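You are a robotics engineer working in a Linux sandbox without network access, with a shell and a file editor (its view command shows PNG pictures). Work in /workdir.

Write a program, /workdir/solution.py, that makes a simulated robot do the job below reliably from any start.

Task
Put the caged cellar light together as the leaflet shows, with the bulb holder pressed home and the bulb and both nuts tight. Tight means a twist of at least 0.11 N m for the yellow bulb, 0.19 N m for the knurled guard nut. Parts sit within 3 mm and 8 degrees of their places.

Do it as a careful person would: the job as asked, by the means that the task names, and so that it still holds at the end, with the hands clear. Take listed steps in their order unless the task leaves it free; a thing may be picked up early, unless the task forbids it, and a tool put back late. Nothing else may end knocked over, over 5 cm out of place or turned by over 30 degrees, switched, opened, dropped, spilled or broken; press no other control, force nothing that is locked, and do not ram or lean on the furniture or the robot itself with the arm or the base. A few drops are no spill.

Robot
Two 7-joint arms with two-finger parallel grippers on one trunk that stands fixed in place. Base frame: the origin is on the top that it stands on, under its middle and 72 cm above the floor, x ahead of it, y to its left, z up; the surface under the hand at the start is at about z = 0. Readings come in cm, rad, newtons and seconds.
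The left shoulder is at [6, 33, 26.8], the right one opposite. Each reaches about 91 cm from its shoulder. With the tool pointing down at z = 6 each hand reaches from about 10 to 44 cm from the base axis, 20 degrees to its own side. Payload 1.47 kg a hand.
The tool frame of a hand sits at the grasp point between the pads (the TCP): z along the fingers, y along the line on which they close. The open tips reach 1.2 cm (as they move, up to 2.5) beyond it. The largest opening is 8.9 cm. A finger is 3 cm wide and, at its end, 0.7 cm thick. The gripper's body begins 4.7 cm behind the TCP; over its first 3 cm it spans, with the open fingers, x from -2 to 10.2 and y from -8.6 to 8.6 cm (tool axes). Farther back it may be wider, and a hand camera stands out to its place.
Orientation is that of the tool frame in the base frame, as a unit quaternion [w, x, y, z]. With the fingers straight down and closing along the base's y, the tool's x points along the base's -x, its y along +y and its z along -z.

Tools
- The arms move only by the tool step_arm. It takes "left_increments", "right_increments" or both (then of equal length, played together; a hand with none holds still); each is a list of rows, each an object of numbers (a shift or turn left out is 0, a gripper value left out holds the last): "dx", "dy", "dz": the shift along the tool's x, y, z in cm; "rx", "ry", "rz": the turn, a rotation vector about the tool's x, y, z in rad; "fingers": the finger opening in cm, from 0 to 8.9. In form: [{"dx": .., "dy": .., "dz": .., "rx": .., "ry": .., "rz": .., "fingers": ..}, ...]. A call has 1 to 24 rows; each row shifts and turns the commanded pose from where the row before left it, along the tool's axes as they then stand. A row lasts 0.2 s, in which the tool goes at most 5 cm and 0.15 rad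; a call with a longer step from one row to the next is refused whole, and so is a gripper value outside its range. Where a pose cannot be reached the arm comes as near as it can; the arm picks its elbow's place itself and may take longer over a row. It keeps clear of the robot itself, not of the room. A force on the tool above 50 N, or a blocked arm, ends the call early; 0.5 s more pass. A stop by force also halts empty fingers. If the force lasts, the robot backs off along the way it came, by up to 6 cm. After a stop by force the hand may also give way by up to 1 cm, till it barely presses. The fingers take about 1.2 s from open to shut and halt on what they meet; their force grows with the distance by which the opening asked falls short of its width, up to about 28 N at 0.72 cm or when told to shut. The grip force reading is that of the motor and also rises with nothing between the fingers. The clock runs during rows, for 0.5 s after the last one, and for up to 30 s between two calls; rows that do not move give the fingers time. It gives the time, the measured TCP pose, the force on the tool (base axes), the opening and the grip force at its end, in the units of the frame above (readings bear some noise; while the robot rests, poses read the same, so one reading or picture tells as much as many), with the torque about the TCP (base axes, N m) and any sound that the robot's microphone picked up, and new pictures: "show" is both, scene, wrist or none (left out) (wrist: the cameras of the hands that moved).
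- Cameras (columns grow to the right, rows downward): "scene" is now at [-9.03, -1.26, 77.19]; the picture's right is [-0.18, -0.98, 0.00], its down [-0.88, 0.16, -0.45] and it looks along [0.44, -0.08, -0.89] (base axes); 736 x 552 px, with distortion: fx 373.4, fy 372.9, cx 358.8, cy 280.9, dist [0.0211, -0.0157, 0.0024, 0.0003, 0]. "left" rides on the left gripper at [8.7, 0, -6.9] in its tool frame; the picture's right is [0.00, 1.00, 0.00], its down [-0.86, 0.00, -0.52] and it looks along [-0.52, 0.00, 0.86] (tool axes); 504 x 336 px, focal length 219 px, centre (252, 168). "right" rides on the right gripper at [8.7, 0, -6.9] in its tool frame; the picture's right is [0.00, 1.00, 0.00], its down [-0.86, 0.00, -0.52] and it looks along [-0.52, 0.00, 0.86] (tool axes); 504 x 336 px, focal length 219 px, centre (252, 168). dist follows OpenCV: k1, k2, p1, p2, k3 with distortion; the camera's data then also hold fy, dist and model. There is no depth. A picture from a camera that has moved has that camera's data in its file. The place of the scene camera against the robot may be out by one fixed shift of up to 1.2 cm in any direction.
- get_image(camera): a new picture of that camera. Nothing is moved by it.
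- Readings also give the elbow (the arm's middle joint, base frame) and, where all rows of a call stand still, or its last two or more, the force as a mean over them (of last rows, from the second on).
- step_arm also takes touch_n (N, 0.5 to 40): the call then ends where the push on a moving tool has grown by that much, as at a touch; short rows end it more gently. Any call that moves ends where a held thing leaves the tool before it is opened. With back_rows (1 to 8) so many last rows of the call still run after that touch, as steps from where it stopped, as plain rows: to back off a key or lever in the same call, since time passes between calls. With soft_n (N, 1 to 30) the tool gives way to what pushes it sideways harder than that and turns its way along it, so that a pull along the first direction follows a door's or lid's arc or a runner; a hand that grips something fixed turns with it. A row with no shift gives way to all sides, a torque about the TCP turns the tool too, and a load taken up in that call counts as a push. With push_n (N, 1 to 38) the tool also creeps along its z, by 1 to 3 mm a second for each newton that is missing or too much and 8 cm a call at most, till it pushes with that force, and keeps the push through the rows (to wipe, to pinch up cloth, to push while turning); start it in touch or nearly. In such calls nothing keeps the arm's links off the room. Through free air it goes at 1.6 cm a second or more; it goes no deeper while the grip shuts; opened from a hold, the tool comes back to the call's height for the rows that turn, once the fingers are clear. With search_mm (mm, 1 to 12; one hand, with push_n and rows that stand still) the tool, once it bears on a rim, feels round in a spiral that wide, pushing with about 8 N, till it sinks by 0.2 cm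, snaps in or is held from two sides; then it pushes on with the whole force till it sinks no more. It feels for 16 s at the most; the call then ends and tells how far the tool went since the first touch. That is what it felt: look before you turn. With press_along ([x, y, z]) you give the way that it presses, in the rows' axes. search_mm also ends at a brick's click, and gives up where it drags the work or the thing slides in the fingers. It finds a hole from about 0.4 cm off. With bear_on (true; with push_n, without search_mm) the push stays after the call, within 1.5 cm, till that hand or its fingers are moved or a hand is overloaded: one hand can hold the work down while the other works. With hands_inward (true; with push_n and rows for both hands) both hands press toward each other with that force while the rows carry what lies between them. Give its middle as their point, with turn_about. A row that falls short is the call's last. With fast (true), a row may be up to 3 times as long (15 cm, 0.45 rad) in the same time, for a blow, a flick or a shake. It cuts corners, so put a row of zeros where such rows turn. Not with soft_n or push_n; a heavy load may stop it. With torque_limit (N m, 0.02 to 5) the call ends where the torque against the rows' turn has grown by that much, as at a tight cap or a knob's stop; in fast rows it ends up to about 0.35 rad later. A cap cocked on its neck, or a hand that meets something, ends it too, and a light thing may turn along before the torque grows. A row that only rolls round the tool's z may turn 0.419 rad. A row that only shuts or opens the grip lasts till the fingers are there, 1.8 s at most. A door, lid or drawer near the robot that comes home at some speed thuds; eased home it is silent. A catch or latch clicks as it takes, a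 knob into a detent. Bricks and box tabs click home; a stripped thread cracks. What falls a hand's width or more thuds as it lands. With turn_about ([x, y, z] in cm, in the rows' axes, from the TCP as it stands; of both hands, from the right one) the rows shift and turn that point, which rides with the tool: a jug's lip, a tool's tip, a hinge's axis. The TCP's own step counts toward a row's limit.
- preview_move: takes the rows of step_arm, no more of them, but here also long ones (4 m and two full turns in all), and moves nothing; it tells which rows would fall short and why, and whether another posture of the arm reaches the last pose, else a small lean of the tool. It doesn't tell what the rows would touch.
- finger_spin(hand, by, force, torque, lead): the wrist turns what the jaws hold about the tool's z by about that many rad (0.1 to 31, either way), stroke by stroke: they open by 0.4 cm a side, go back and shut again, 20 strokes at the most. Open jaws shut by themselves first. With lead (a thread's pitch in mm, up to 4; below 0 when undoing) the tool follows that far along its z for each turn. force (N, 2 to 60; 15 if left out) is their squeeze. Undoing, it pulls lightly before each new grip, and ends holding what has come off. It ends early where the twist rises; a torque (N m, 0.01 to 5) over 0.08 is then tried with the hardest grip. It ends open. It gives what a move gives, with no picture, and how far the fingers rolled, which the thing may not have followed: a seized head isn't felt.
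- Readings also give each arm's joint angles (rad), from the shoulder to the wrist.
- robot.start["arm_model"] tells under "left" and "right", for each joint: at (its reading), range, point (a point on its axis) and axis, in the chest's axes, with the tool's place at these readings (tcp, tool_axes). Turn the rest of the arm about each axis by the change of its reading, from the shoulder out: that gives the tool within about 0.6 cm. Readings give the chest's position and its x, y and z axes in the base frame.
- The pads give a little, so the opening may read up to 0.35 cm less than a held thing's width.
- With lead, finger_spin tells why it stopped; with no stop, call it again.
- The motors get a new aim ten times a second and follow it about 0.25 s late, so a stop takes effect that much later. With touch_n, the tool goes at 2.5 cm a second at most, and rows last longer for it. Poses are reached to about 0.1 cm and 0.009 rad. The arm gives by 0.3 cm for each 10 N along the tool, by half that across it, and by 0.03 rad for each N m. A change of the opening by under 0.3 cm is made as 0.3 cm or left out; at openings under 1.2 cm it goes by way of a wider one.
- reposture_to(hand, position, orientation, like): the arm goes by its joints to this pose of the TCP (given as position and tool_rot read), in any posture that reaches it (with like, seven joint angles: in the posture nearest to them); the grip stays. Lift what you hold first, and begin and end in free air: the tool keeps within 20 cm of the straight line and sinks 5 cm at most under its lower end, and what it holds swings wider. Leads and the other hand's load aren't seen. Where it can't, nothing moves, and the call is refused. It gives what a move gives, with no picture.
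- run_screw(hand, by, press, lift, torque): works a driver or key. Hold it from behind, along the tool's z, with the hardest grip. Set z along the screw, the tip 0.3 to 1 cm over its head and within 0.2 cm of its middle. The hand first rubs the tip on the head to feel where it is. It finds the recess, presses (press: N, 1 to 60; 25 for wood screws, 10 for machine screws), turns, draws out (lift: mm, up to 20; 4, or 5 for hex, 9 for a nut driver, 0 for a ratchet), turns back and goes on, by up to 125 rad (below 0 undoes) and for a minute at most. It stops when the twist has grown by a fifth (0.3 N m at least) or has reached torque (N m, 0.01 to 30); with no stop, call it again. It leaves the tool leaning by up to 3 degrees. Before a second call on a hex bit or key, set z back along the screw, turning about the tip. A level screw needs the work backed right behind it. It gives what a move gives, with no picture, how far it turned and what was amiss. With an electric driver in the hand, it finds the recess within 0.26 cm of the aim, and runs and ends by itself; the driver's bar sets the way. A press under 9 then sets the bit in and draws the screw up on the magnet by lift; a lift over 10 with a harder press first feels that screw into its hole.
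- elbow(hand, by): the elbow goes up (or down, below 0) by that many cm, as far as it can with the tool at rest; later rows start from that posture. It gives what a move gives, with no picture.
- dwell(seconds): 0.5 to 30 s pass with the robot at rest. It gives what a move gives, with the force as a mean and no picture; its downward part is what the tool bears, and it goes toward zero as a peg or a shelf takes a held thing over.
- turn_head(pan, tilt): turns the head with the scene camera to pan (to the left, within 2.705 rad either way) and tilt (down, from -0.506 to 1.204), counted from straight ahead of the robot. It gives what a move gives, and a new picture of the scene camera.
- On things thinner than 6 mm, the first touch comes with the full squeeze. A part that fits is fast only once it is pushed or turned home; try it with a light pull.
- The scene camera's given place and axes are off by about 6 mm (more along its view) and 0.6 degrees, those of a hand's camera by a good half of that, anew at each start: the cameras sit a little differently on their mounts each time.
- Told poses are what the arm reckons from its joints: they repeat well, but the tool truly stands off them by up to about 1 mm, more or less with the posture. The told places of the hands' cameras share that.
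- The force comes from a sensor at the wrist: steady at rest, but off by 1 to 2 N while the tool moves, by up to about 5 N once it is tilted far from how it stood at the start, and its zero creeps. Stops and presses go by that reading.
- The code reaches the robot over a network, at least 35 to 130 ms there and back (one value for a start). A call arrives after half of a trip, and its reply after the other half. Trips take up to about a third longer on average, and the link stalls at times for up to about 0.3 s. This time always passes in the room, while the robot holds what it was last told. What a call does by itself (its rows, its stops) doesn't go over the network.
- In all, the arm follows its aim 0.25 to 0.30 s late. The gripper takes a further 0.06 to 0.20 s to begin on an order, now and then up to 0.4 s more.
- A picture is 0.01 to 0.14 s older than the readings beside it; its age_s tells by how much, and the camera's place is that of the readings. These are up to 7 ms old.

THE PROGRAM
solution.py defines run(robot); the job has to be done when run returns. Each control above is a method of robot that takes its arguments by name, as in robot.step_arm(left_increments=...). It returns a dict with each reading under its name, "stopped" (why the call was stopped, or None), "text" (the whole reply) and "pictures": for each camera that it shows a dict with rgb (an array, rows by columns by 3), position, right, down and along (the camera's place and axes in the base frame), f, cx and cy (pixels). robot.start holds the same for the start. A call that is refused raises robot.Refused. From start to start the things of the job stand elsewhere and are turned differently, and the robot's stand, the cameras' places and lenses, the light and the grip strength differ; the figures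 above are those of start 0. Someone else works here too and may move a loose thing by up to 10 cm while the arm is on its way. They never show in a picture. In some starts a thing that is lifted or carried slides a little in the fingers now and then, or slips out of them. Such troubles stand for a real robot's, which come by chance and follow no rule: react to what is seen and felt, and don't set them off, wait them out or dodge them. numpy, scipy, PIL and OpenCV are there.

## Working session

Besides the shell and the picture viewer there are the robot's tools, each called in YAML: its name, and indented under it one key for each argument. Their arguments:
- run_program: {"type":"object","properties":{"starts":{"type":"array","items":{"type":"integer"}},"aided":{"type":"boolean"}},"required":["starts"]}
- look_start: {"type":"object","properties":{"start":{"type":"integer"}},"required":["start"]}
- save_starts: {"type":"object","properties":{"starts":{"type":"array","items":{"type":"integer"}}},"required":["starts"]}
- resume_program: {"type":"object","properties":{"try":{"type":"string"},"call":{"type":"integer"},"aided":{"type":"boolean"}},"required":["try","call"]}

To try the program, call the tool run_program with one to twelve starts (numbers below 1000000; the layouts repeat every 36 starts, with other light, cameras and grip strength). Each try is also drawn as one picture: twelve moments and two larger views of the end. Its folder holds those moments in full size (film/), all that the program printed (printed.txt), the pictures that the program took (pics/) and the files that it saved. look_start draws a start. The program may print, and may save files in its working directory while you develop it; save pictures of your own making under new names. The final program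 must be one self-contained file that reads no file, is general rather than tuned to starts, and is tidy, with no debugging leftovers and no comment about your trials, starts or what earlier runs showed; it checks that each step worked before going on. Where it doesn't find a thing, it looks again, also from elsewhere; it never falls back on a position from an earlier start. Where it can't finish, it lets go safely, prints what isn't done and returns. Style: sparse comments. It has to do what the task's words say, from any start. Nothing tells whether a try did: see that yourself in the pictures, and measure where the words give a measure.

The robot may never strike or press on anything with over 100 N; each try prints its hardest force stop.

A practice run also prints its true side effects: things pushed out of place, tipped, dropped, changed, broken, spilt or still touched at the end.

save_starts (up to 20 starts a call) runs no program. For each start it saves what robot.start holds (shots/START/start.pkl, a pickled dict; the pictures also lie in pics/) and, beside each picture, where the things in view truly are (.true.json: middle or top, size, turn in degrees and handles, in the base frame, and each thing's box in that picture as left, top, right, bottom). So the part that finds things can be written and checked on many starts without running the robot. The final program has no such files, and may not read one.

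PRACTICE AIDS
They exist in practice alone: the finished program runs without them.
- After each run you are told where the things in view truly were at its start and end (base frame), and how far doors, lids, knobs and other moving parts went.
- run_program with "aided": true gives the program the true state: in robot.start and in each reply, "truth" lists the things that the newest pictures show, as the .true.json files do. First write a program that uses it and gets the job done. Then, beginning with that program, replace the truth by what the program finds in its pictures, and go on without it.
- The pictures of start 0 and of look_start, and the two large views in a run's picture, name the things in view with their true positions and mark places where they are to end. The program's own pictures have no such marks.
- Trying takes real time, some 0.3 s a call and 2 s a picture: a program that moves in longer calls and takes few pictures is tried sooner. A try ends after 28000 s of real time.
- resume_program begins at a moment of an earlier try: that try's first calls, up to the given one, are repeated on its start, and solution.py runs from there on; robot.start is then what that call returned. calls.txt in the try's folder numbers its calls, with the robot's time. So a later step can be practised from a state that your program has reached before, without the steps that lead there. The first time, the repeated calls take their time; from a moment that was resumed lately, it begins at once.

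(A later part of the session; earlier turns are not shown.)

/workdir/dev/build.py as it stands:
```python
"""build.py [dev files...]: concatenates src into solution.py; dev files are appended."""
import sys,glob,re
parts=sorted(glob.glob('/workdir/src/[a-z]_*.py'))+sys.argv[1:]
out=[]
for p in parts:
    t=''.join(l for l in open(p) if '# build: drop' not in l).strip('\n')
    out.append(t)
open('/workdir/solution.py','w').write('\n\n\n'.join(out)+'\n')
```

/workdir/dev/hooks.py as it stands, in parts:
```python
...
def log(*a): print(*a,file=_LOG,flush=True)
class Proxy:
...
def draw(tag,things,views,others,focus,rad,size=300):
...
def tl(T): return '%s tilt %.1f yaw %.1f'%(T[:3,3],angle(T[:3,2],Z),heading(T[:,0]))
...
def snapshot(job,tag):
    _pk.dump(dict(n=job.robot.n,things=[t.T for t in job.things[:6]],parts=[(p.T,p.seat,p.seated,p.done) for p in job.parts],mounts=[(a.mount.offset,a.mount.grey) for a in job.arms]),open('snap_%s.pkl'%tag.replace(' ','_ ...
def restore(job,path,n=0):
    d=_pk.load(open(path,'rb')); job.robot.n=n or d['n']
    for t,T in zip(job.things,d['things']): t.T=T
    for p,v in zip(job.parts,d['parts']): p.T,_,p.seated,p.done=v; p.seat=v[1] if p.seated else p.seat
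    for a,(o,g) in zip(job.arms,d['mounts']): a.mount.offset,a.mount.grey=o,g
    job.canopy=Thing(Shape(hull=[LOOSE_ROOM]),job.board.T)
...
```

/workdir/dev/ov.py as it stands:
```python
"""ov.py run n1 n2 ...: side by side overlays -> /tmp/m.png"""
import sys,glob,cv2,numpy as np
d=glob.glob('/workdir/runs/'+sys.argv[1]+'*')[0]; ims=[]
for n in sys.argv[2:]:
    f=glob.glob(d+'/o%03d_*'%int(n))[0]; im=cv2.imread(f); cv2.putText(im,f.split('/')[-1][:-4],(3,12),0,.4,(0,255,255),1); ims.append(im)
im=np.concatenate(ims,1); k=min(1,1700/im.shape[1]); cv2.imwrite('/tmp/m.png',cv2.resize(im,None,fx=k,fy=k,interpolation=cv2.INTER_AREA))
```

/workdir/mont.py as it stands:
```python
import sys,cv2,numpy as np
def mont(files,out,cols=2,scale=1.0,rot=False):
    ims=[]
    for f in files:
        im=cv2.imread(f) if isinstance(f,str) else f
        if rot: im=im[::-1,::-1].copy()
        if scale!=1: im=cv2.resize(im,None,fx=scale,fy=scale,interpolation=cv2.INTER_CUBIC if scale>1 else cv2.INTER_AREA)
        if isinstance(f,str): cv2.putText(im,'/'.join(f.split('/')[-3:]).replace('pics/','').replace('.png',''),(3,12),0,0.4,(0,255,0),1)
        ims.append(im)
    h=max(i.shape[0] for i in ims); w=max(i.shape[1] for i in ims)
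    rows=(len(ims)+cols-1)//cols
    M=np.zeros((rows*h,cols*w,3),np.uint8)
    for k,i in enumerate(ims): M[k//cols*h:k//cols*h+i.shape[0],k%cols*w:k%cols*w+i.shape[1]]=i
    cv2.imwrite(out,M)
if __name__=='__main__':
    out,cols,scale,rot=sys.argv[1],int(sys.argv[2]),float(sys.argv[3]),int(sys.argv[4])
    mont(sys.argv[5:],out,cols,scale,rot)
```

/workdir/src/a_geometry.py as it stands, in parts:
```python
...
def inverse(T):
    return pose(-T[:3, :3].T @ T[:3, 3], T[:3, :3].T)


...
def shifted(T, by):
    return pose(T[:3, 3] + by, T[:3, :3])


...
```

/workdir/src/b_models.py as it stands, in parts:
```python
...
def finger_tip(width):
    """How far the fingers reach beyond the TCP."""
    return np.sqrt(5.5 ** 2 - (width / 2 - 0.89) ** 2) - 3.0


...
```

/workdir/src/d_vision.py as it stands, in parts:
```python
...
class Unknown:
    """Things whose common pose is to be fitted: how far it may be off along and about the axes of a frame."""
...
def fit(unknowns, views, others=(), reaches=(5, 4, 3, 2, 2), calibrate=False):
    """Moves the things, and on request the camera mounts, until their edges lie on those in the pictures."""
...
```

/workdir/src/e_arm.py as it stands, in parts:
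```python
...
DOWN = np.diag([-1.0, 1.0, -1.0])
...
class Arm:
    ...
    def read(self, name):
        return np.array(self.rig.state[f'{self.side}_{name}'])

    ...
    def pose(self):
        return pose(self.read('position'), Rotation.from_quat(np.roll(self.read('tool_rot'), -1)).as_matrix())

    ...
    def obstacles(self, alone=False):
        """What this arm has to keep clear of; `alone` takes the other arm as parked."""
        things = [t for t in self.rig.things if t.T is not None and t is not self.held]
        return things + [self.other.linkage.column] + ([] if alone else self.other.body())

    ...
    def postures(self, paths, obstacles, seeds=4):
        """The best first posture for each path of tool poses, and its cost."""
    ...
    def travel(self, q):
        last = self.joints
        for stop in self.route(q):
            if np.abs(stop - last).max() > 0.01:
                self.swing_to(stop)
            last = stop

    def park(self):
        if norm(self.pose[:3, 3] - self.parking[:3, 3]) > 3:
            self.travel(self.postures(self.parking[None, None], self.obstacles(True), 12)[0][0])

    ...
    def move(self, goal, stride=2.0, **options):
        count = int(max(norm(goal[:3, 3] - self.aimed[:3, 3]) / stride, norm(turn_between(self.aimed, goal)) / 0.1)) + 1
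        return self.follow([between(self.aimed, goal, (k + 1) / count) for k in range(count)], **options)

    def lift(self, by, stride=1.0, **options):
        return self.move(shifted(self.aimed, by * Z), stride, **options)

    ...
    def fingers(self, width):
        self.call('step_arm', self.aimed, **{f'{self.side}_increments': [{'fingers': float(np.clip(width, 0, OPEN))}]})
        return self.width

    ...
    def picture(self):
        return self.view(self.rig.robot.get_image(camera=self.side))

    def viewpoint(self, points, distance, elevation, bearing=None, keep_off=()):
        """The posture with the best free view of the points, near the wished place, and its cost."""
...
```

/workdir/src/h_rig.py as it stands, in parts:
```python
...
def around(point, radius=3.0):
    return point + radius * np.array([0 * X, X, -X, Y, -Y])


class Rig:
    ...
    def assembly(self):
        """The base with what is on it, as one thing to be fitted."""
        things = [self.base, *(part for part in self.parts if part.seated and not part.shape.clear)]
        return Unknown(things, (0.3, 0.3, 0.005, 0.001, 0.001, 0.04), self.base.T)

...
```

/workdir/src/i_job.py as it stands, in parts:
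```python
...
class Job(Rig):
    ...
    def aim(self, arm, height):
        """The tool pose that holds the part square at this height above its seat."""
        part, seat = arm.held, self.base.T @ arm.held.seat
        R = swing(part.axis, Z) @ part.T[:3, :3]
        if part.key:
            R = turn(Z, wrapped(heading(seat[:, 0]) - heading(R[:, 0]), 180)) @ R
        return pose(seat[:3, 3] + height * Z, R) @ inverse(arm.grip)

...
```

```bash
cd /workdir && ls runs | tail -12 && for r in runs/028* runs/029*; do echo $r; cat $r/log.txt | cut -c1-150 | tail -16; done; cat dev/r5.py
```

```text
020_start21
021_start21
022_start21
023_start21
024_start21
025_start21
026_start21
027_start21
028_start21
029_start1
029_start2
029_start27
runs/028_start21
  #229 t478 step_a r 1  [26.2  13.48  3.34] F [-0.1 -0.1  0.3] Tz 0.020 w 8.2 
  #230 t479 step_a r 1 {'touch_n': 6} [26.22 13.55  2.73] F [-0.9 -0.4  3. ] Tz 0.030 w 8.24 
  #231 t481 step_a r 1  [26.37 13.72  3.27] F [-2.5 -1.7 12.6] Tz 0.020 w 6.28 
  #233 t482 step_a r 5  [26.24 13.55  3.93] F [0.2 0.3 0.5] Tz 0.010 w 6.16 STOP stopped in row 4 (right hand): the held thing left the tool
  #235 t485 step_a r 5  [26.27 13.76  3.2 ] F [-4.8 -8.1 26.2] Tz -0.010 w 6.48 
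  #236 t487 step_a r 1  [26.27 13.76  3.34] F [0.  0.2 0.2] Tz 0.020 w 8.12 
  #237 t488 step_a r 1 {'touch_n': 6} [26.28 13.74  2.99] F [-1.1 -0.6  5.9] Tz -0.020 w 7.32 STOP stopped in row 1 (right hand): touch
  #238 t490 step_a r 1  [26.32 13.82  3.45] F [-0.4 -1.1  2.7] Tz 0.020 w 5.56 STOP stopped in row 1 (right hand): the held thing left the tool
  #240 t492 step_a r 5  [26.34 13.86  5.4 ] F [-0.2  0.4  0. ] Tz 0.020 w 5.56 
  #242 t494 step_a r 5  [26.37 13.89  3.42] F [0.1 0.4 0.8] Tz 0.020 w 5.56 
  #243 t495 step_a r 1  [26.37 13.89  3.41] F [-0.1  0.2  0.2] Tz 0.020 w 8.24 
  #244 t496 step_a r 1 {'touch_n': 6} [26.32 13.58  3.31] F [-0.2  0.3  0. ] Tz 0.020 w 8.24 
  #245 t497 step_a r 1  [26.31 13.58  3.31] F [-0.2  0.1  0.2] Tz 0.030 w 6.56 
  #247 t499 step_a r 5  [26.36 13.62  5.27] F [-0.5 -0.2  0.3] Tz 0.010 w 6.56 
  #249 t501 step_a r 5  [26.35 13.67  3.26] F [-0.3  0.2  0.5] Tz 0.020 w 6.56 
  #250 t502 step_a r 1  [26.35 13.66  3.25] F [-0.4  0.2  0.4] Tz 0.020 w 8.16 
runs/029_start1
z 2.30 depth 0.90 w 6.15 got 6.24 F 0.4 slid -2.04 -1.98
z 4.50 depth 0.90 w 6.50 got 6.65 F 6.5 slid -1.40 -4.34
z 1.50 depth 0.25 w 6.15 got 6.32 F 9.0 slid -1.25 -1.29
z 1.50 depth 0.35 w 6.15 got 6.36 F 10.3 slid -1.20 -1.28
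z 1.50 depth 0.25 w 5.60 got 5.76 F 12.0 slid -0.33 -0.26
z 1.50 depth 0.35 w 5.60 got 5.68 F 12.4 slid -0.58 -0.65
z 1.50 depth 0.25 w 4.60 got 4.67 F 9.9 slid -0.53 -0.50
z 1.50 depth 0.20 w 6.15 got 6.15 F 0.4 slid -2.00 -1.87
runs/029_start2
z 2.30 depth 0.90 w 6.15 got 6.25 F 0.4 slid -1.95 -1.92
z 2.30 depth 0.90 w 6.50 got 6.52 F 0.5 slid -0.24 -2.27
z 2.00 depth 0.90 w 5.60 got 5.53 F 15.6 slid -0.11 -0.08
z 2.00 depth 0.60 w 6.15 got 6.28 F 8.5 slid -0.81 -0.88
z 1.50 depth 0.25 w 6.15 got 6.28 F 10.4 slid -1.32 -1.25
z 1.50 depth 0.35 w 6.15 got 6.32 F 13.8 slid -1.12 -1.14
z 1.50 depth 0.25 w 5.60 got 5.76 F 12.0 slid -1.26 -1.22
z 1.50 depth 0.35 w 5.60 got 5.76 F 13.3 slid -1.20 -1.15
z 1.50 depth 0.25 w 4.60 got 4.75 F 10.4 slid -1.30 -1.22
z 1.50 depth 0.20 w 6.15 got 6.32 F 10.4 slid -1.26 -1.26
runs/029_start27
z 2.30 depth 0.90 w 6.15 got 6.00 F 0.4 slid -2.02 -1.89
z 2.30 depth 0.90 w 6.50 got 6.55 F 0.3 slid -0.30 -2.78
z 1.50 depth 0.25 w 6.15 got 6.12 F 0.0 slid -1.97 -2.01
z 1.50 depth 0.35 w 6.15 got 6.12 F 1.6 slid -2.00 -2.00
z 1.50 depth 0.25 w 5.60 got 5.59 F 1.4 slid -1.99 -2.05
z 1.50 depth 0.35 w 5.60 got 5.59 F 1.6 slid -2.03 -2.01
z 1.50 depth 0.25 w 4.60 got 4.61 F 0.1 slid -2.00 -2.01
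z 1.50 depth 0.20 w 6.15 got 6.12 F 0.1 slid -2.00 -1.93
def ramp(job,part,lead,lim):
    arm,path,span=plan_strokes(job,part); log('STROKES',arm.side,span,tl(path[1]),'tilt',angle(-path[1][:3,2],Z))
    job.reach(arm,path,part.opening); c=part.T[:3,3]
    arm.move(path[1],0.4,touch_n=6); total=0
    for k in range(45):
        arm.fingers(0); n=int(span/8)+1
        st=arm.follow([shifted(swivelled(path[1],c,-span*j/n),-lead*span*j/n/360*Z) for j in range(1,n+1)],torque_limit=lim)
        total+=span
        if st: break
        arm.fingers(part.width+.8); arm.follow([swivelled(path[1],c,-span*j/n) for j in range(n-1,-1,-1)])
    log('total',total,job.state['text'][:600])
    arm.fingers(part.width+.8); arm.move(path[1]); arm.fingers(0)
    for k in range(1,25):
        arm.follow([swivelled(path[1],c,-2*k)])
    arm.fingers(part.opening); arm.lift(6)
def run(robot):
    job=Job(Proxy(robot)); restore(job,'/workdir/runs/020_start21/snap_bulb.pkl',157)
    try: ramp(job,job.parts[2],.36,.06)
    except Exception: log(_tb.format_exc()); print('EXC')
```

```bash
cd /workdir
cat > dev/r7.py <<'E'
def run(robot):
    job=Job(Proxy(robot)); restore(job,'/workdir/runs/022_start21/snap_bulb_tight.pkl')
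    arm=job.arms[0]; w=arm.other; part=job.parts[3]; c=part.middle; b=job.base.T[:3,3]
    def truth(tag):
        r=robot.step_arm(left_increments=[{}],right_increments=[{}],show='both')
        t=[t for t in r['truth'] if 'gasket' in t['name']]
        log('TRUTH',tag,t[0] if t else None,'tcp',arm.pose[:3,3]); return np.array(t[0]['centre']) if t else None
    try:
        w.park(); part.T=None
        T=pose((c[0],c[1]-3,10),DOWN); arm.travel(arm.postures(T[None,None],arm.obstacles(),12)[0][0]); arm.fingers(2.4)
        c=truth('before'); log(c, job.board.T[:3,3]+(-5,24.8,0))
        z=2.07+finger_tip(0.7)
        arm.move(pose((c[0],c[1]-3,z+1),DOWN),1); arm.move(pose((c[0],c[1]-3,z),DOWN),.3,touch_n=4); arm.fingers(1.3); truth('1.3'); arm.fingers(0); truth('shut')
        arm.lift(2,.5); truth('2'); arm.lift(6); truth('8')
        T=pose((b[0],b[1]-3,21),DOWN); arm.lift(10); arm.move(T,2); 
        q,_=w.viewpoint(around(b+15*Z),20,15,None,[job.canopy]); w.travel(q); truth('over')
    except Exception: log(_tb.format_exc()[-600:]); print('EXC')
E
python dev/build.py dev/hooks.py dev/r7.py
```

```text
(no output)
```

resume_program:
  try: "runs/022_start21"
  call: 195
  aided: true

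```text
start 21: the program ran to its end; ended at 433 s after 19 calls; force stops 0; side effects: cl gasket is still touched; picture: runs/030_start21/film.png
truly, at the start (base frame, cm): copper collar middle [43.6, -23.5, 0.8], turned 114.0 degrees; globe gasket middle [26.2, 13.8, 2.3], turned -90.0 degrees; glass globe middle [16.4, -1.9, 5.6], turned 15.0 degrees; wire guard middle [36.0, 9.0, 7.7], turned -90.0 degrees; porcelain bulb holder middle [36.2, -26.0, 4.2], turned -90.0 degrees; yellow bulb middle [43.1, -37.7, 1.7], turned 40.0 degrees; knurled guard nut middle [22.6, -42.7, 0.8], turned -17.0 degrees; knurled guard nut middle [37.4, -40.5, 2.0], turned 155.0 degrees; light base middle [31.8, -11.0, 3.9], turned -90.0 degrees; light parts board middle [31.2, -11.0, 1.6], turned -90.0 degrees; cellar light leaflet middle [59.5, -6.8, 13.3], turned -90.0 degrees
truly, at the end (base frame, cm): copper collar middle [31.3, -11.1, 7.1], turned -160.0 degrees; globe gasket middle [31.2, -11.4, 18.8], turned -90.0 degrees; glass globe middle [16.4, -1.9, 5.6], turned 15.0 degrees; wire guard middle [36.1, 8.8, 7.7], turned -90.0 degrees; porcelain bulb holder middle [31.3, -11.1, 6.5], turned -93.0 degrees; yellow bulb middle [31.3, -11.1, 10.5], turned -64.0 degrees; knurled guard nut middle [37.5, -40.7, 2.0], turned 155.0 degrees; light base middle [31.9, -11.1, 3.9], turned -93.0 degrees; light parts board middle [31.3, -11.2, 1.6], turned -90.0 degrees; cellar light leaflet middle [59.5, -6.8, 13.3], turned -90.0 degrees
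```

```bash
cd /workdir && cut -c1-260 runs/030_start21/log.txt; ls runs/030_start21/pics | tail -20
```

```text
  #196 t404 repost l   [26.28 10.72 20.02] F [-0.1 -0.6 -0.5] Tz -0.010 w 5.8 
  #197 t405 repost l   [26.22 10.77 10.02] F [-0.1 -0.4 -0.5] Tz 0.010 w 5.8 
  #198 t407 step_a l 1  [26.21 10.76 10.03] F [ 0.  -0.4 -0.4] Tz 0.010 w 2.4 
TRUTH before {'name': 'globe gasket', 'centre': [26.3, 13.7, 2.3], 'size': [6.8, 6.8, 0.5], 'yaw': -90.0, 'tilt': 0, 'foot_top_z': [2.0, 2.5]} tcp [26.21 10.76 10.03]
[26.3 13.7  2.3] [26.27 13.7  -0.01]
  #199 t409 step_a l 5  [26.29 10.7   5.53] F [ 0.  -0.6 -0.5] Tz 0.000 w 2.4 
  #200 t411 step_a l 4 {'touch_n': 4} [26.24 10.74  4.51] F [ 0.1 -0.5 -0.2] Tz 0.000 w 2.4 
  #201 t412 step_a l 1  [26.24 10.73  4.51] F [-0.1 -0.5 -0.5] Tz 0.000 w 1.32 
TRUTH 1.3 {'name': 'globe gasket', 'centre': [26.2, 13.5, 2.2], 'size': [6.8, 6.8, 0.5], 'yaw': -90.0, 'tilt': 0, 'foot_top_z': [2.0, 2.5]} tcp [26.24 10.73  4.51]
  #202 t414 step_a l 1  [26.24 10.73  4.5 ] F [ 0.  -0.6 -0.4] Tz 0.000 w 1.28 
TRUTH shut {'name': 'globe gasket', 'centre': [26.2, 13.5, 2.3], 'size': [6.8, 6.8, 0.5], 'yaw': -90.0, 'tilt': 1, 'foot_top_z': [2.0, 2.6]} tcp [26.24 10.73  4.5 ]
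  #203 t416 step_a l 5  [26.3  10.73  6.6 ] F [ 0.3 -0.5 -0.5] Tz -0.010 w 1.28 
TRUTH 2 {'name': 'globe gasket', 'centre': [26.3, 13.5, 4.3], 'size': [6.8, 6.8, 0.5], 'yaw': -90.0, 'tilt': 1, 'foot_top_z': [4.1, 4.6]} tcp [26.3  10.73  6.6 ]
  #204 t419 step_a l 7  [26.27 10.72 12.63] F [-0.2 -0.9 -0.4] Tz -0.010 w 1.28 
TRUTH 8 {'name': 'globe gasket', 'centre': [26.3, 13.5, 10.4], 'size': [6.8, 6.8, 0.5], 'yaw': -90.0, 'tilt': 1, 'foot_top_z': [10.1, 10.7]} tcp [26.27 10.72 12.63]
  #205 t423 step_a l 10  [26.28 10.77 22.62] F [-0.2 -0.9 -0.5] Tz -0.020 w 1.28 
  #206 t426 step_a l 13  [ 31.22 -14.16  21.06] F [-0.1 -0.8 -0.2] Tz -0.010 w 1.28 
  #207 t430 repost r   [ 36.53 -32.38  50.73] F [-0.2 -0.2  1.2] Tz 0.020 w 5.76 
  #208 t432 repost r   [ 39.28 -14.03  22.76] F [-0.8 -0.3  1.9] Tz -0.050 w 5.76 
TRUTH over {'name': 'globe gasket', 'centre': [31.2, -11.4, 18.8], 'size': [6.8, 6.8, 0.5], 'yaw': -90.0, 'tilt': 1, 'foot_top_z': [18.5, 19.1]} tcp [ 31.22 -14.1   21.01]
243_scene.json
243_scene.png
245_left.json
245_left.png
245_right.json
245_right.png
245_scene.json
245_scene.png
247_left.json
247_left.png
247_right.json
247_right.png
247_scene.json
247_scene.png
252_left.json
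252_left.png
252_right.json
252_right.png
252_scene.json
252_scene.png
```

```bash
cd /workdir && python mont.py /tmp/m.png 2 1.3 0 runs/030_start21/pics/243_left.png runs/030_start21/pics/247_left.png runs/030_start21/pics/252_left.png runs/030_start21/pics/252_right.png
```

```text
(no output)
```

View /tmp/m.png

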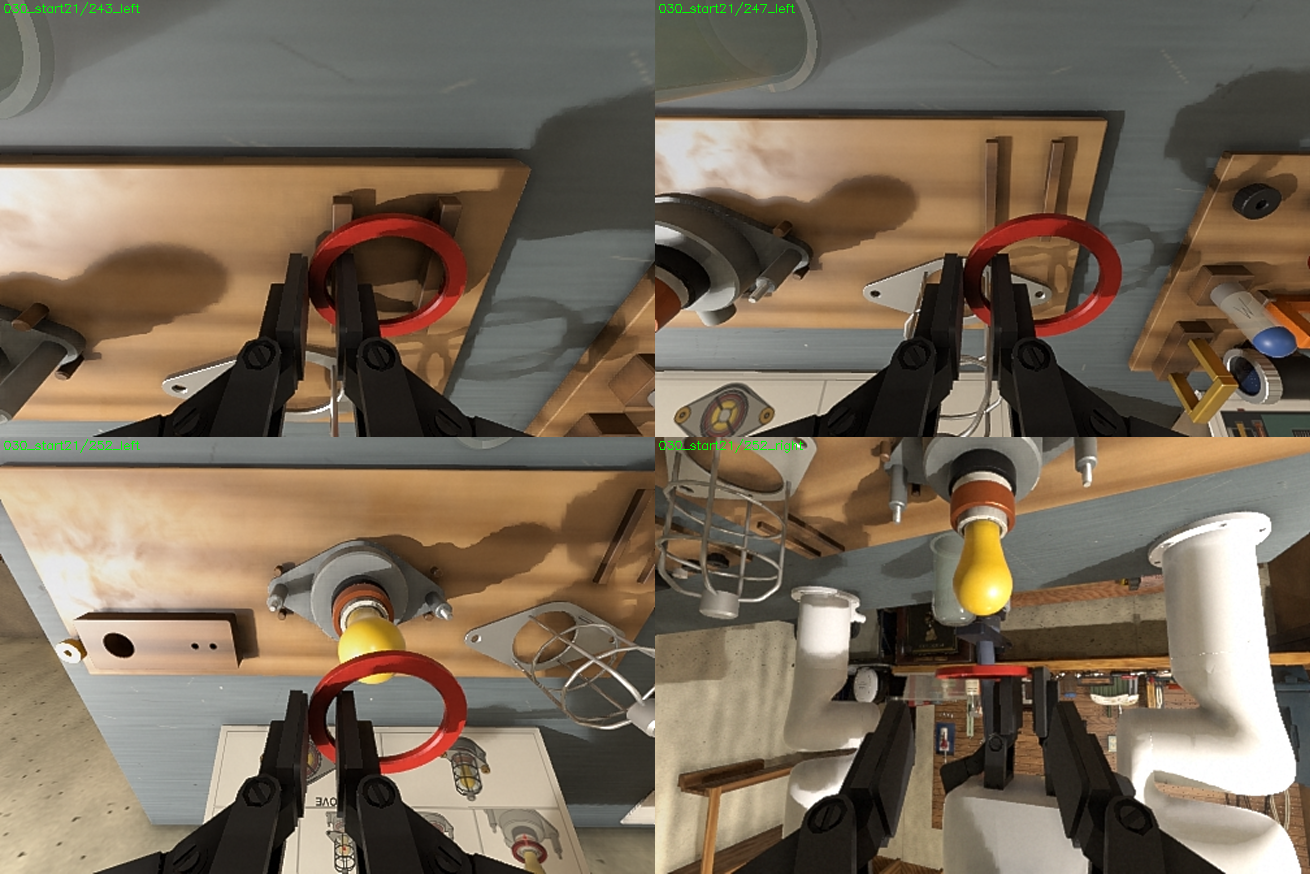

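```bash
cd /workdir; ls runs/029_start2/pics | grep png | head -12; ls runs/029_start1/pics | grep png | head -8; ls runs/028_start21/pics | grep png | tail -12; grep -n "" runs/029_start2/calls.txt | sed -n 1,22p | cut -c1-200
```

```text
000_left.png
000_right.png
000_scene.png
010_right.png
016_right.png
020_right.png
025_right.png
026_right.png
032_right.png
036_right.png
041_right.png
042_right.png
000_left.png
000_right.png
000_scene.png
008_right.png
015_right.png
018_right.png
023_right.png
024_right.png
259_left.png
261_left.png
266_left.png
268_left.png
273_left.png
275_left.png
281_left.png
283_left.png
288_left.png
290_left.png
1:1 3.3 s reposture_to
2:2 4.9 s reposture_to
3:3 8.3 s reposture_to
4:4 11.7 s reposture_to
5:5 12.8 s reposture_to
6:6 13.9 s reposture_to
7:7 15.0 s step_arm
8:8 15.8 s step_arm
9:9 18.1 s step_arm
10:10 19.6 s step_arm
11:11 21.1 s step_arm
12:12 22.7 s step_arm
13:13 23.6 s step_arm
14:14 25.0 s step_arm
15:15 26.3 s step_arm
16:16 27.3 s step_arm
17:17 29.3 s step_arm
18:18 31.4 s step_arm
19:19 33.5 s step_arm
20:20 34.4 s step_arm
21:21 35.2 s step_arm
22:22 37.1 s step_arm
```

```bash
cd /workdir && python - <<'E'
import cv2,numpy as np,glob
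fs=['runs/029_start1/pics/015_right.png','runs/029_start1/pics/023_right.png','runs/029_start2/pics/016_right.png','runs/029_start2/pics/032_right.png']+sorted(glob.glob('runs/028_start21/pics/*_left.png'))[-12:][:8]
ims=[cv2.resize(cv2.imread(f)[90:290,130:380],None,fx=1.3,fy=1.3) for f in fs]
for im,f in zip(ims,fs): cv2.putText(im,f[5:].replace('/pics',''),(2,12),0,.4,(0,255,0))
cv2.imwrite('/tmp/m.png',np.concatenate([np.concatenate(ims[k:k+4],1) for k in (0,4,8)]))
E
```

```text
(no output)
```

View /tmp/m.png

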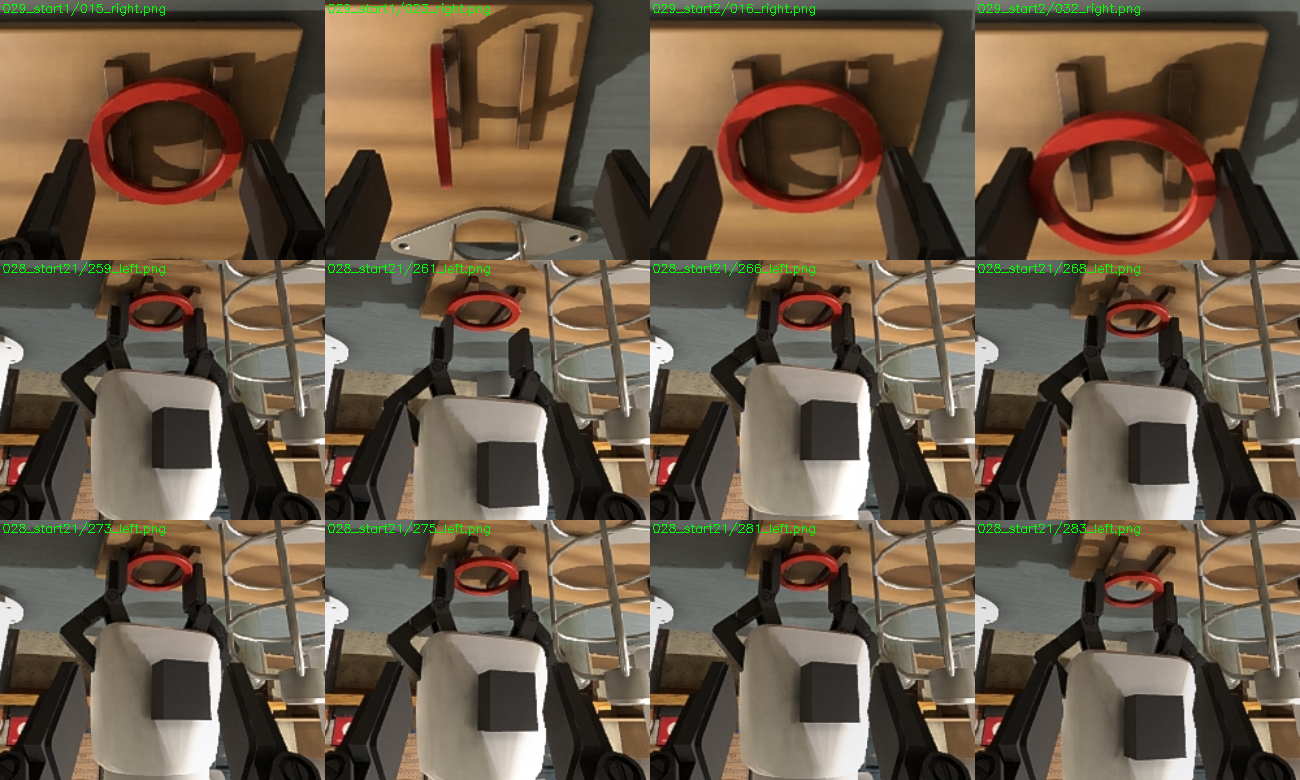

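```bash
cd /workdir && cat > dev/r8.py <<'E'
def run(robot):
    job=Job(Proxy(robot)); restore(job,'/workdir/runs/022_start21/snap_bulb_tight.pkl',215)
    arm=job.arms[0]; w=arm.other; part=job.parts[3]; b=job.base.T[:3,3]
    def truth(tag):
        r=robot.step_arm(left_increments=[{}],right_increments=[{}],show='both')
        t=[t for t in r['truth'] if 'gasket' in t['name']]
        log('TRUTH',tag,t[0] if t else None,'tcp',arm.pose[:3,3]); return np.array(t[0]['centre']) if t else None
    try:
        arm.held=part; part.T=pose(arm.pose[:3,3]+(0,2.76,-2.45)); arm.grip=inverse(arm.pose)@part.T
        q,_=w.viewpoint(around(b+11*Z),23,32,None,[job.canopy]); w.travel(q)
        for k in range(2):
            views=[arm.picture(),w.picture()]
            fit([Unknown([part],(.3,.3,.3,.05,.05,.05)),job.assembly],views,job.known,(8,6,4,3,2,2)); arm.grip=inverse(arm.pose)@part.T
            log('rel',tl(inverse(job.base.T)@part.T),job.base.T[:3,3],draw('g',[part]+job.assembly.things,views,job.known,part.middle-4*Z,9))
            arm.move(job.aim(arm,14.5-4.22),.4,touch_n=3)
        truth('ready'); snapshot(job,'ready')
        arm.fingers(1.7); log(job.state['text'][:400]); truth('dropped'); arm.lift(5)
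    except Exception: log(_tb.format_exc()[-600:]); print('EXC')
E
python dev/build.py dev/hooks.py dev/r8.py; tail -2 runs/030_start21/calls.txt
```

```text
213 432.1 s reposture_to
214 432.9 s step_arm
```

resume_program:
  try: "runs/030_start21"
  call: 214
  aided: true

```text
start 21: the program ran to its end; ended at 449 s after 11 calls; force stops 0; side effects: none; picture: runs/031_start21/film.png
truly, at the start (base frame, cm): copper collar middle [43.6, -23.5, 0.8], turned 114.0 degrees; globe gasket middle [26.2, 13.8, 2.3], turned -90.0 degrees; glass globe middle [16.4, -1.9, 5.6], turned 15.0 degrees; wire guard middle [36.0, 9.0, 7.7], turned -90.0 degrees; porcelain bulb holder middle [36.2, -26.0, 4.2], turned -90.0 degrees; yellow bulb middle [43.1, -37.7, 1.7], turned 40.0 degrees; knurled guard nut middle [22.6, -42.7, 0.8], turned -17.0 degrees; knurled guard nut middle [37.4, -40.5, 2.0], turned 155.0 degrees; light base middle [31.8, -11.0, 3.9], turned -90.0 degrees; light parts board middle [31.2, -11.0, 1.6], turned -90.0 degrees; cellar light leaflet middle [59.5, -6.8, 13.3], turned -90.0 degrees
truly, at the end (base frame, cm): copper collar middle [31.3, -11.1, 7.1], turned -160.0 degrees; globe gasket middle [31.3, -11.1, 4.5], turned -108.0 degrees; glass globe middle [16.4, -1.9, 5.6], turned 15.0 degrees; wire guard middle [36.1, 8.8, 7.7], turned -90.0 degrees; porcelain bulb holder middle [31.3, -11.1, 6.5], turned -93.0 degrees; yellow bulb middle [31.3, -11.1, 10.5], turned -64.0 degrees; knurled guard nut middle [37.5, -40.7, 2.0], turned 155.0 degrees; light base middle [31.9, -11.1, 3.9], turned -93.0 degrees; light parts board middle [31.3, -11.2, 1.6], turned -90.0 degrees; cellar light leaflet middle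 [59.5, -6.8, 13.3], turned -90.0 degrees
```

```bash
cd /workdir && cut -c1-360 runs/031_start21/log.txt; cat runs/031_start21/printed.txt | tail -5; tail -12 runs/031_start21/calls.txt; python dev/ov.py 031 1 2
```

```text
  #216 t438 repost r   [ 40.31 -18.72  24.64] F [-0.2 -0.4  1. ] Tz -0.040 w 5.76 
rel [-0.05 -0.25 18.55] tilt 0.8 yaw 2.4 [ 31.38 -11.2    0.03] o001
  #219 t442 step_a l 11 {'touch_n': 3} [ 31.32 -13.75  16.95] F [ 0.  -0.4 -0.7] Tz 0.010 w 1.28 
rel [-0.    0.07 14.5 ] tilt 0.1 yaw 2.6 [ 31.38 -11.21   0.03] o002
  #222 t444 step_a l 1 {'touch_n': 3} [ 31.31 -13.76  16.98] F [ 0.  -0.4 -0.5] Tz 0.010 w 1.28 
TRUTH ready {'name': 'globe gasket', 'centre': [31.3, -11.0, 14.7], 'size': [6.8, 6.8, 0.5], 'yaw': -90.0, 'tilt': 0, 'foot_top_z': [14.4, 15.0]} tcp [ 31.31 -13.76  16.98]
SNAP ready call 222
  #223 t446 step_a l 1  [ 31.31 -13.76  16.97] F [ 0.2 -0.3 -0.6] Tz 0.010 w 1.68 
t: 445.8
left_position: [31.31, -13.76, 16.97]
left_tool_rot: [-0.001, -0.001, 1.0, -0.004]
left_ft_force: [0.2, -0.3, -0.6]
left_mean force: [-0.05, -0.43, -0.58]
left_wrist_torque: [0.04, 0.04, 0.01]
left_width: 1.68
left_grasp_force: 0.1
left_joint angles: [0.89, 0.262, 0.199, 1.892, -0.056, 0.99, -2.028]
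left_elbow: [13.09, 22.59, 53.8]
right_position: [40.32, -18.67, 24.63]
right_tool_rot: [-
TRUTH dropped {'name': 'globe gasket', 'centre': [31.3, -11.1, 4.5], 'size': [6.8, 6.8, 0.5], 'yaw': -108.0, 'tilt': 0, 'foot_top_z': [4.2, 4.7]} tcp [ 31.31 -13.76  16.97]
  #224 t448 step_a l 6  [ 31.4  -13.77  21.86] F [ 0.  -0.4 -0.7] Tz 0.000 w 1.68 
214 432.9 s step_arm
215 438.0 s reposture_to
216 438.1 s get_image
217 438.2 s get_image
218 442.0 s step_arm
219 442.1 s get_image
220 442.1 s get_image
221 443.9 s step_arm
222 444.8 s step_arm
223 445.8 s step_arm
224 446.6 s step_arm
225 448.5 s step_arm
```

View /tmp/m.png

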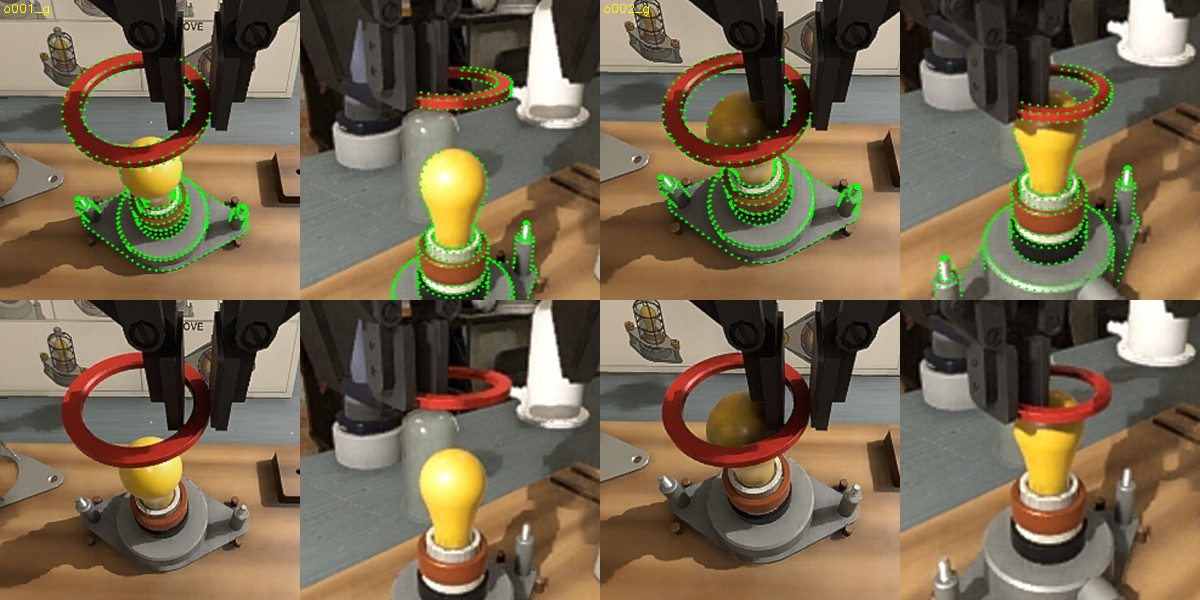

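```bash
cd /workdir; echo 0 > /workdir/dev/count && cat > dev/r9.py <<'E'
def run(robot):
    k=int(open('/workdir/dev/count').read()); open('/workdir/dev/count','w').write(str(k+1))
    job=Job(Proxy(robot)); arm=job.arms[0]
    d=[(0,.25,0),(0,-.3,0),(.3,0,0),(-.15,-.15,0),(.2,.15,0)][k%5]
    arm.move(shifted(arm.aimed,d),.2); arm.fingers(1.7); r=robot.step_arm(left_increments=[{}],right_increments=[{}],show='both')
    log(d,[t for t in r['truth'] if 'gasket' in t['name']]); arm.lift(5)
E
python dev/build.py dev/hooks.py dev/r9.py
```

```text
(no output)
```

resume_program:
  try: "runs/031_start21"
  call: 222
  aided: true

```text
start 21: the program ran to its end; ended at 451 s after 4 calls; force stops 0; side effects: none; picture: runs/032_start21/film.png
truly, at the start (base frame, cm): copper collar middle [43.6, -23.5, 0.8], turned 114.0 degrees; globe gasket middle [26.2, 13.8, 2.3], turned -90.0 degrees; glass globe middle [16.4, -1.9, 5.6], turned 15.0 degrees; wire guard middle [36.0, 9.0, 7.7], turned -90.0 degrees; porcelain bulb holder middle [36.2, -26.0, 4.2], turned -90.0 degrees; yellow bulb middle [43.1, -37.7, 1.7], turned 40.0 degrees; knurled guard nut middle [22.6, -42.7, 0.8], turned -17.0 degrees; knurled guard nut middle [37.4, -40.5, 2.0], turned 155.0 degrees; light base middle [31.8, -11.0, 3.9], turned -90.0 degrees; light parts board middle [31.2, -11.0, 1.6], turned -90.0 degrees; cellar light leaflet middle [59.5, -6.8, 13.3], turned -90.0 degrees
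truly, at the end (base frame, cm): copper collar middle [31.3, -11.1, 7.1], turned -160.0 degrees; globe gasket middle [31.3, -10.9, 7.1], turned -88.0 degrees; glass globe middle [16.4, -1.9, 5.6], turned 15.0 degrees; wire guard middle [36.1, 8.8, 7.7], turned -90.0 degrees; porcelain bulb holder middle [31.3, -11.1, 6.5], turned -93.0 degrees; yellow bulb middle [31.3, -11.1, 10.5], turned -64.0 degrees; knurled guard nut middle [37.5, -40.7, 2.0], turned 155.0 degrees; light base middle [31.9, -11.1, 3.9], turned -93.0 degrees; light parts board middle [31.3, -11.2, 1.6], turned -90.0 degrees; cellar light leaflet middle [59.5, -6.8, 13.3], turned -90.0 degrees
```

resume_program:
  try: "runs/031_start21"
  call: 222
  aided: true

```text
start 21: the program ran to its end; ended at 450 s after 4 calls; force stops 0; side effects: none; picture: runs/033_start21/film.png
truly, at the start (base frame, cm): copper collar middle [43.6, -23.5, 0.8], turned 114.0 degrees; globe gasket middle [26.2, 13.8, 2.3], turned -90.0 degrees; glass globe middle [16.4, -1.9, 5.6], turned 15.0 degrees; wire guard middle [36.0, 9.0, 7.7], turned -90.0 degrees; porcelain bulb holder middle [36.2, -26.0, 4.2], turned -90.0 degrees; yellow bulb middle [43.1, -37.7, 1.7], turned 40.0 degrees; knurled guard nut middle [22.6, -42.7, 0.8], turned -17.0 degrees; knurled guard nut middle [37.4, -40.5, 2.0], turned 155.0 degrees; light base middle [31.8, -11.0, 3.9], turned -90.0 degrees; light parts board middle [31.2, -11.0, 1.6], turned -90.0 degrees; cellar light leaflet middle [59.5, -6.8, 13.3], turned -90.0 degrees
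truly, at the end (base frame, cm): copper collar middle [31.3, -11.1, 7.1], turned -160.0 degrees; globe gasket middle [31.3, -11.7, 7.2], turned -92.0 degrees; glass globe middle [16.4, -1.9, 5.6], turned 15.0 degrees; wire guard middle [36.1, 8.8, 7.7], turned -90.0 degrees; porcelain bulb holder middle [31.3, -11.1, 6.5], turned -93.0 degrees; yellow bulb middle [31.3, -11.1, 10.5], turned -64.0 degrees; knurled guard nut middle [37.5, -40.7, 2.0], turned 155.0 degrees; light base middle [31.9, -11.1, 3.9], turned -93.0 degrees; light parts board middle [31.3, -11.2, 1.6], turned -90.0 degrees; cellar light leaflet middle [59.5, -6.8, 13.3], turned -90.0 degrees
```

resume_program:
  try: "runs/031_start21"
  call: 222
  aided: true

```text
start 21: the program ran to its end; ended at 451 s after 4 calls; force stops 0; side effects: none; picture: runs/034_start21/film.png
truly, at the start (base frame, cm): copper collar middle [43.6, -23.5, 0.8], turned 114.0 degrees; globe gasket middle [26.2, 13.8, 2.3], turned -90.0 degrees; glass globe middle [16.4, -1.9, 5.6], turned 15.0 degrees; wire guard middle [36.0, 9.0, 7.7], turned -90.0 degrees; porcelain bulb holder middle [36.2, -26.0, 4.2], turned -90.0 degrees; yellow bulb middle [43.1, -37.7, 1.7], turned 40.0 degrees; knurled guard nut middle [22.6, -42.7, 0.8], turned -17.0 degrees; knurled guard nut middle [37.4, -40.5, 2.0], turned 155.0 degrees; light base middle [31.8, -11.0, 3.9], turned -90.0 degrees; light parts board middle [31.2, -11.0, 1.6], turned -90.0 degrees; cellar light leaflet middle [59.5, -6.8, 13.3], turned -90.0 degrees
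truly, at the end (base frame, cm): copper collar middle [31.3, -11.1, 7.1], turned -160.0 degrees; globe gasket middle [31.6, -11.2, 7.2], turned -91.0 degrees; glass globe middle [16.4, -1.9, 5.6], turned 15.0 degrees; wire guard middle [36.1, 8.8, 7.7], turned -90.0 degrees; porcelain bulb holder middle [31.3, -11.1, 6.5], turned -93.0 degrees; yellow bulb middle [31.3, -11.1, 10.5], turned -64.0 degrees; knurled guard nut middle [37.5, -40.7, 2.0], turned 155.0 degrees; light base middle [31.9, -11.1, 3.9], turned -93.0 degrees; light parts board middle [31.3, -11.2, 1.6], turned -90.0 degrees; cellar light leaflet middle [59.5, -6.8, 13.3], turned -90.0 degrees
```

```bash
cd /workdir && grep -h gasket runs/03[2-4]*/log.txt
```

```text
(0, 0.25, 0) [{'name': 'globe gasket', 'centre': [31.3, -10.9, 7.1], 'size': [6.8, 6.8, 0.5], 'yaw': -88.0, 'tilt': 29, 'foot_top_z': [5.2, 9.0]}]
(0, -0.3, 0) [{'name': 'globe gasket', 'centre': [31.3, -11.7, 7.2], 'size': [6.8, 6.8, 0.5], 'yaw': -92.0, 'tilt': 39, 'foot_top_z': [4.8, 9.6]}]
(0.3, 0, 0) [{'name': 'globe gasket', 'centre': [31.6, -11.2, 7.2], 'size': [6.8, 6.8, 0.5], 'yaw': -91.0, 'tilt': 33, 'foot_top_z': [4.6, 9.7]}]
```

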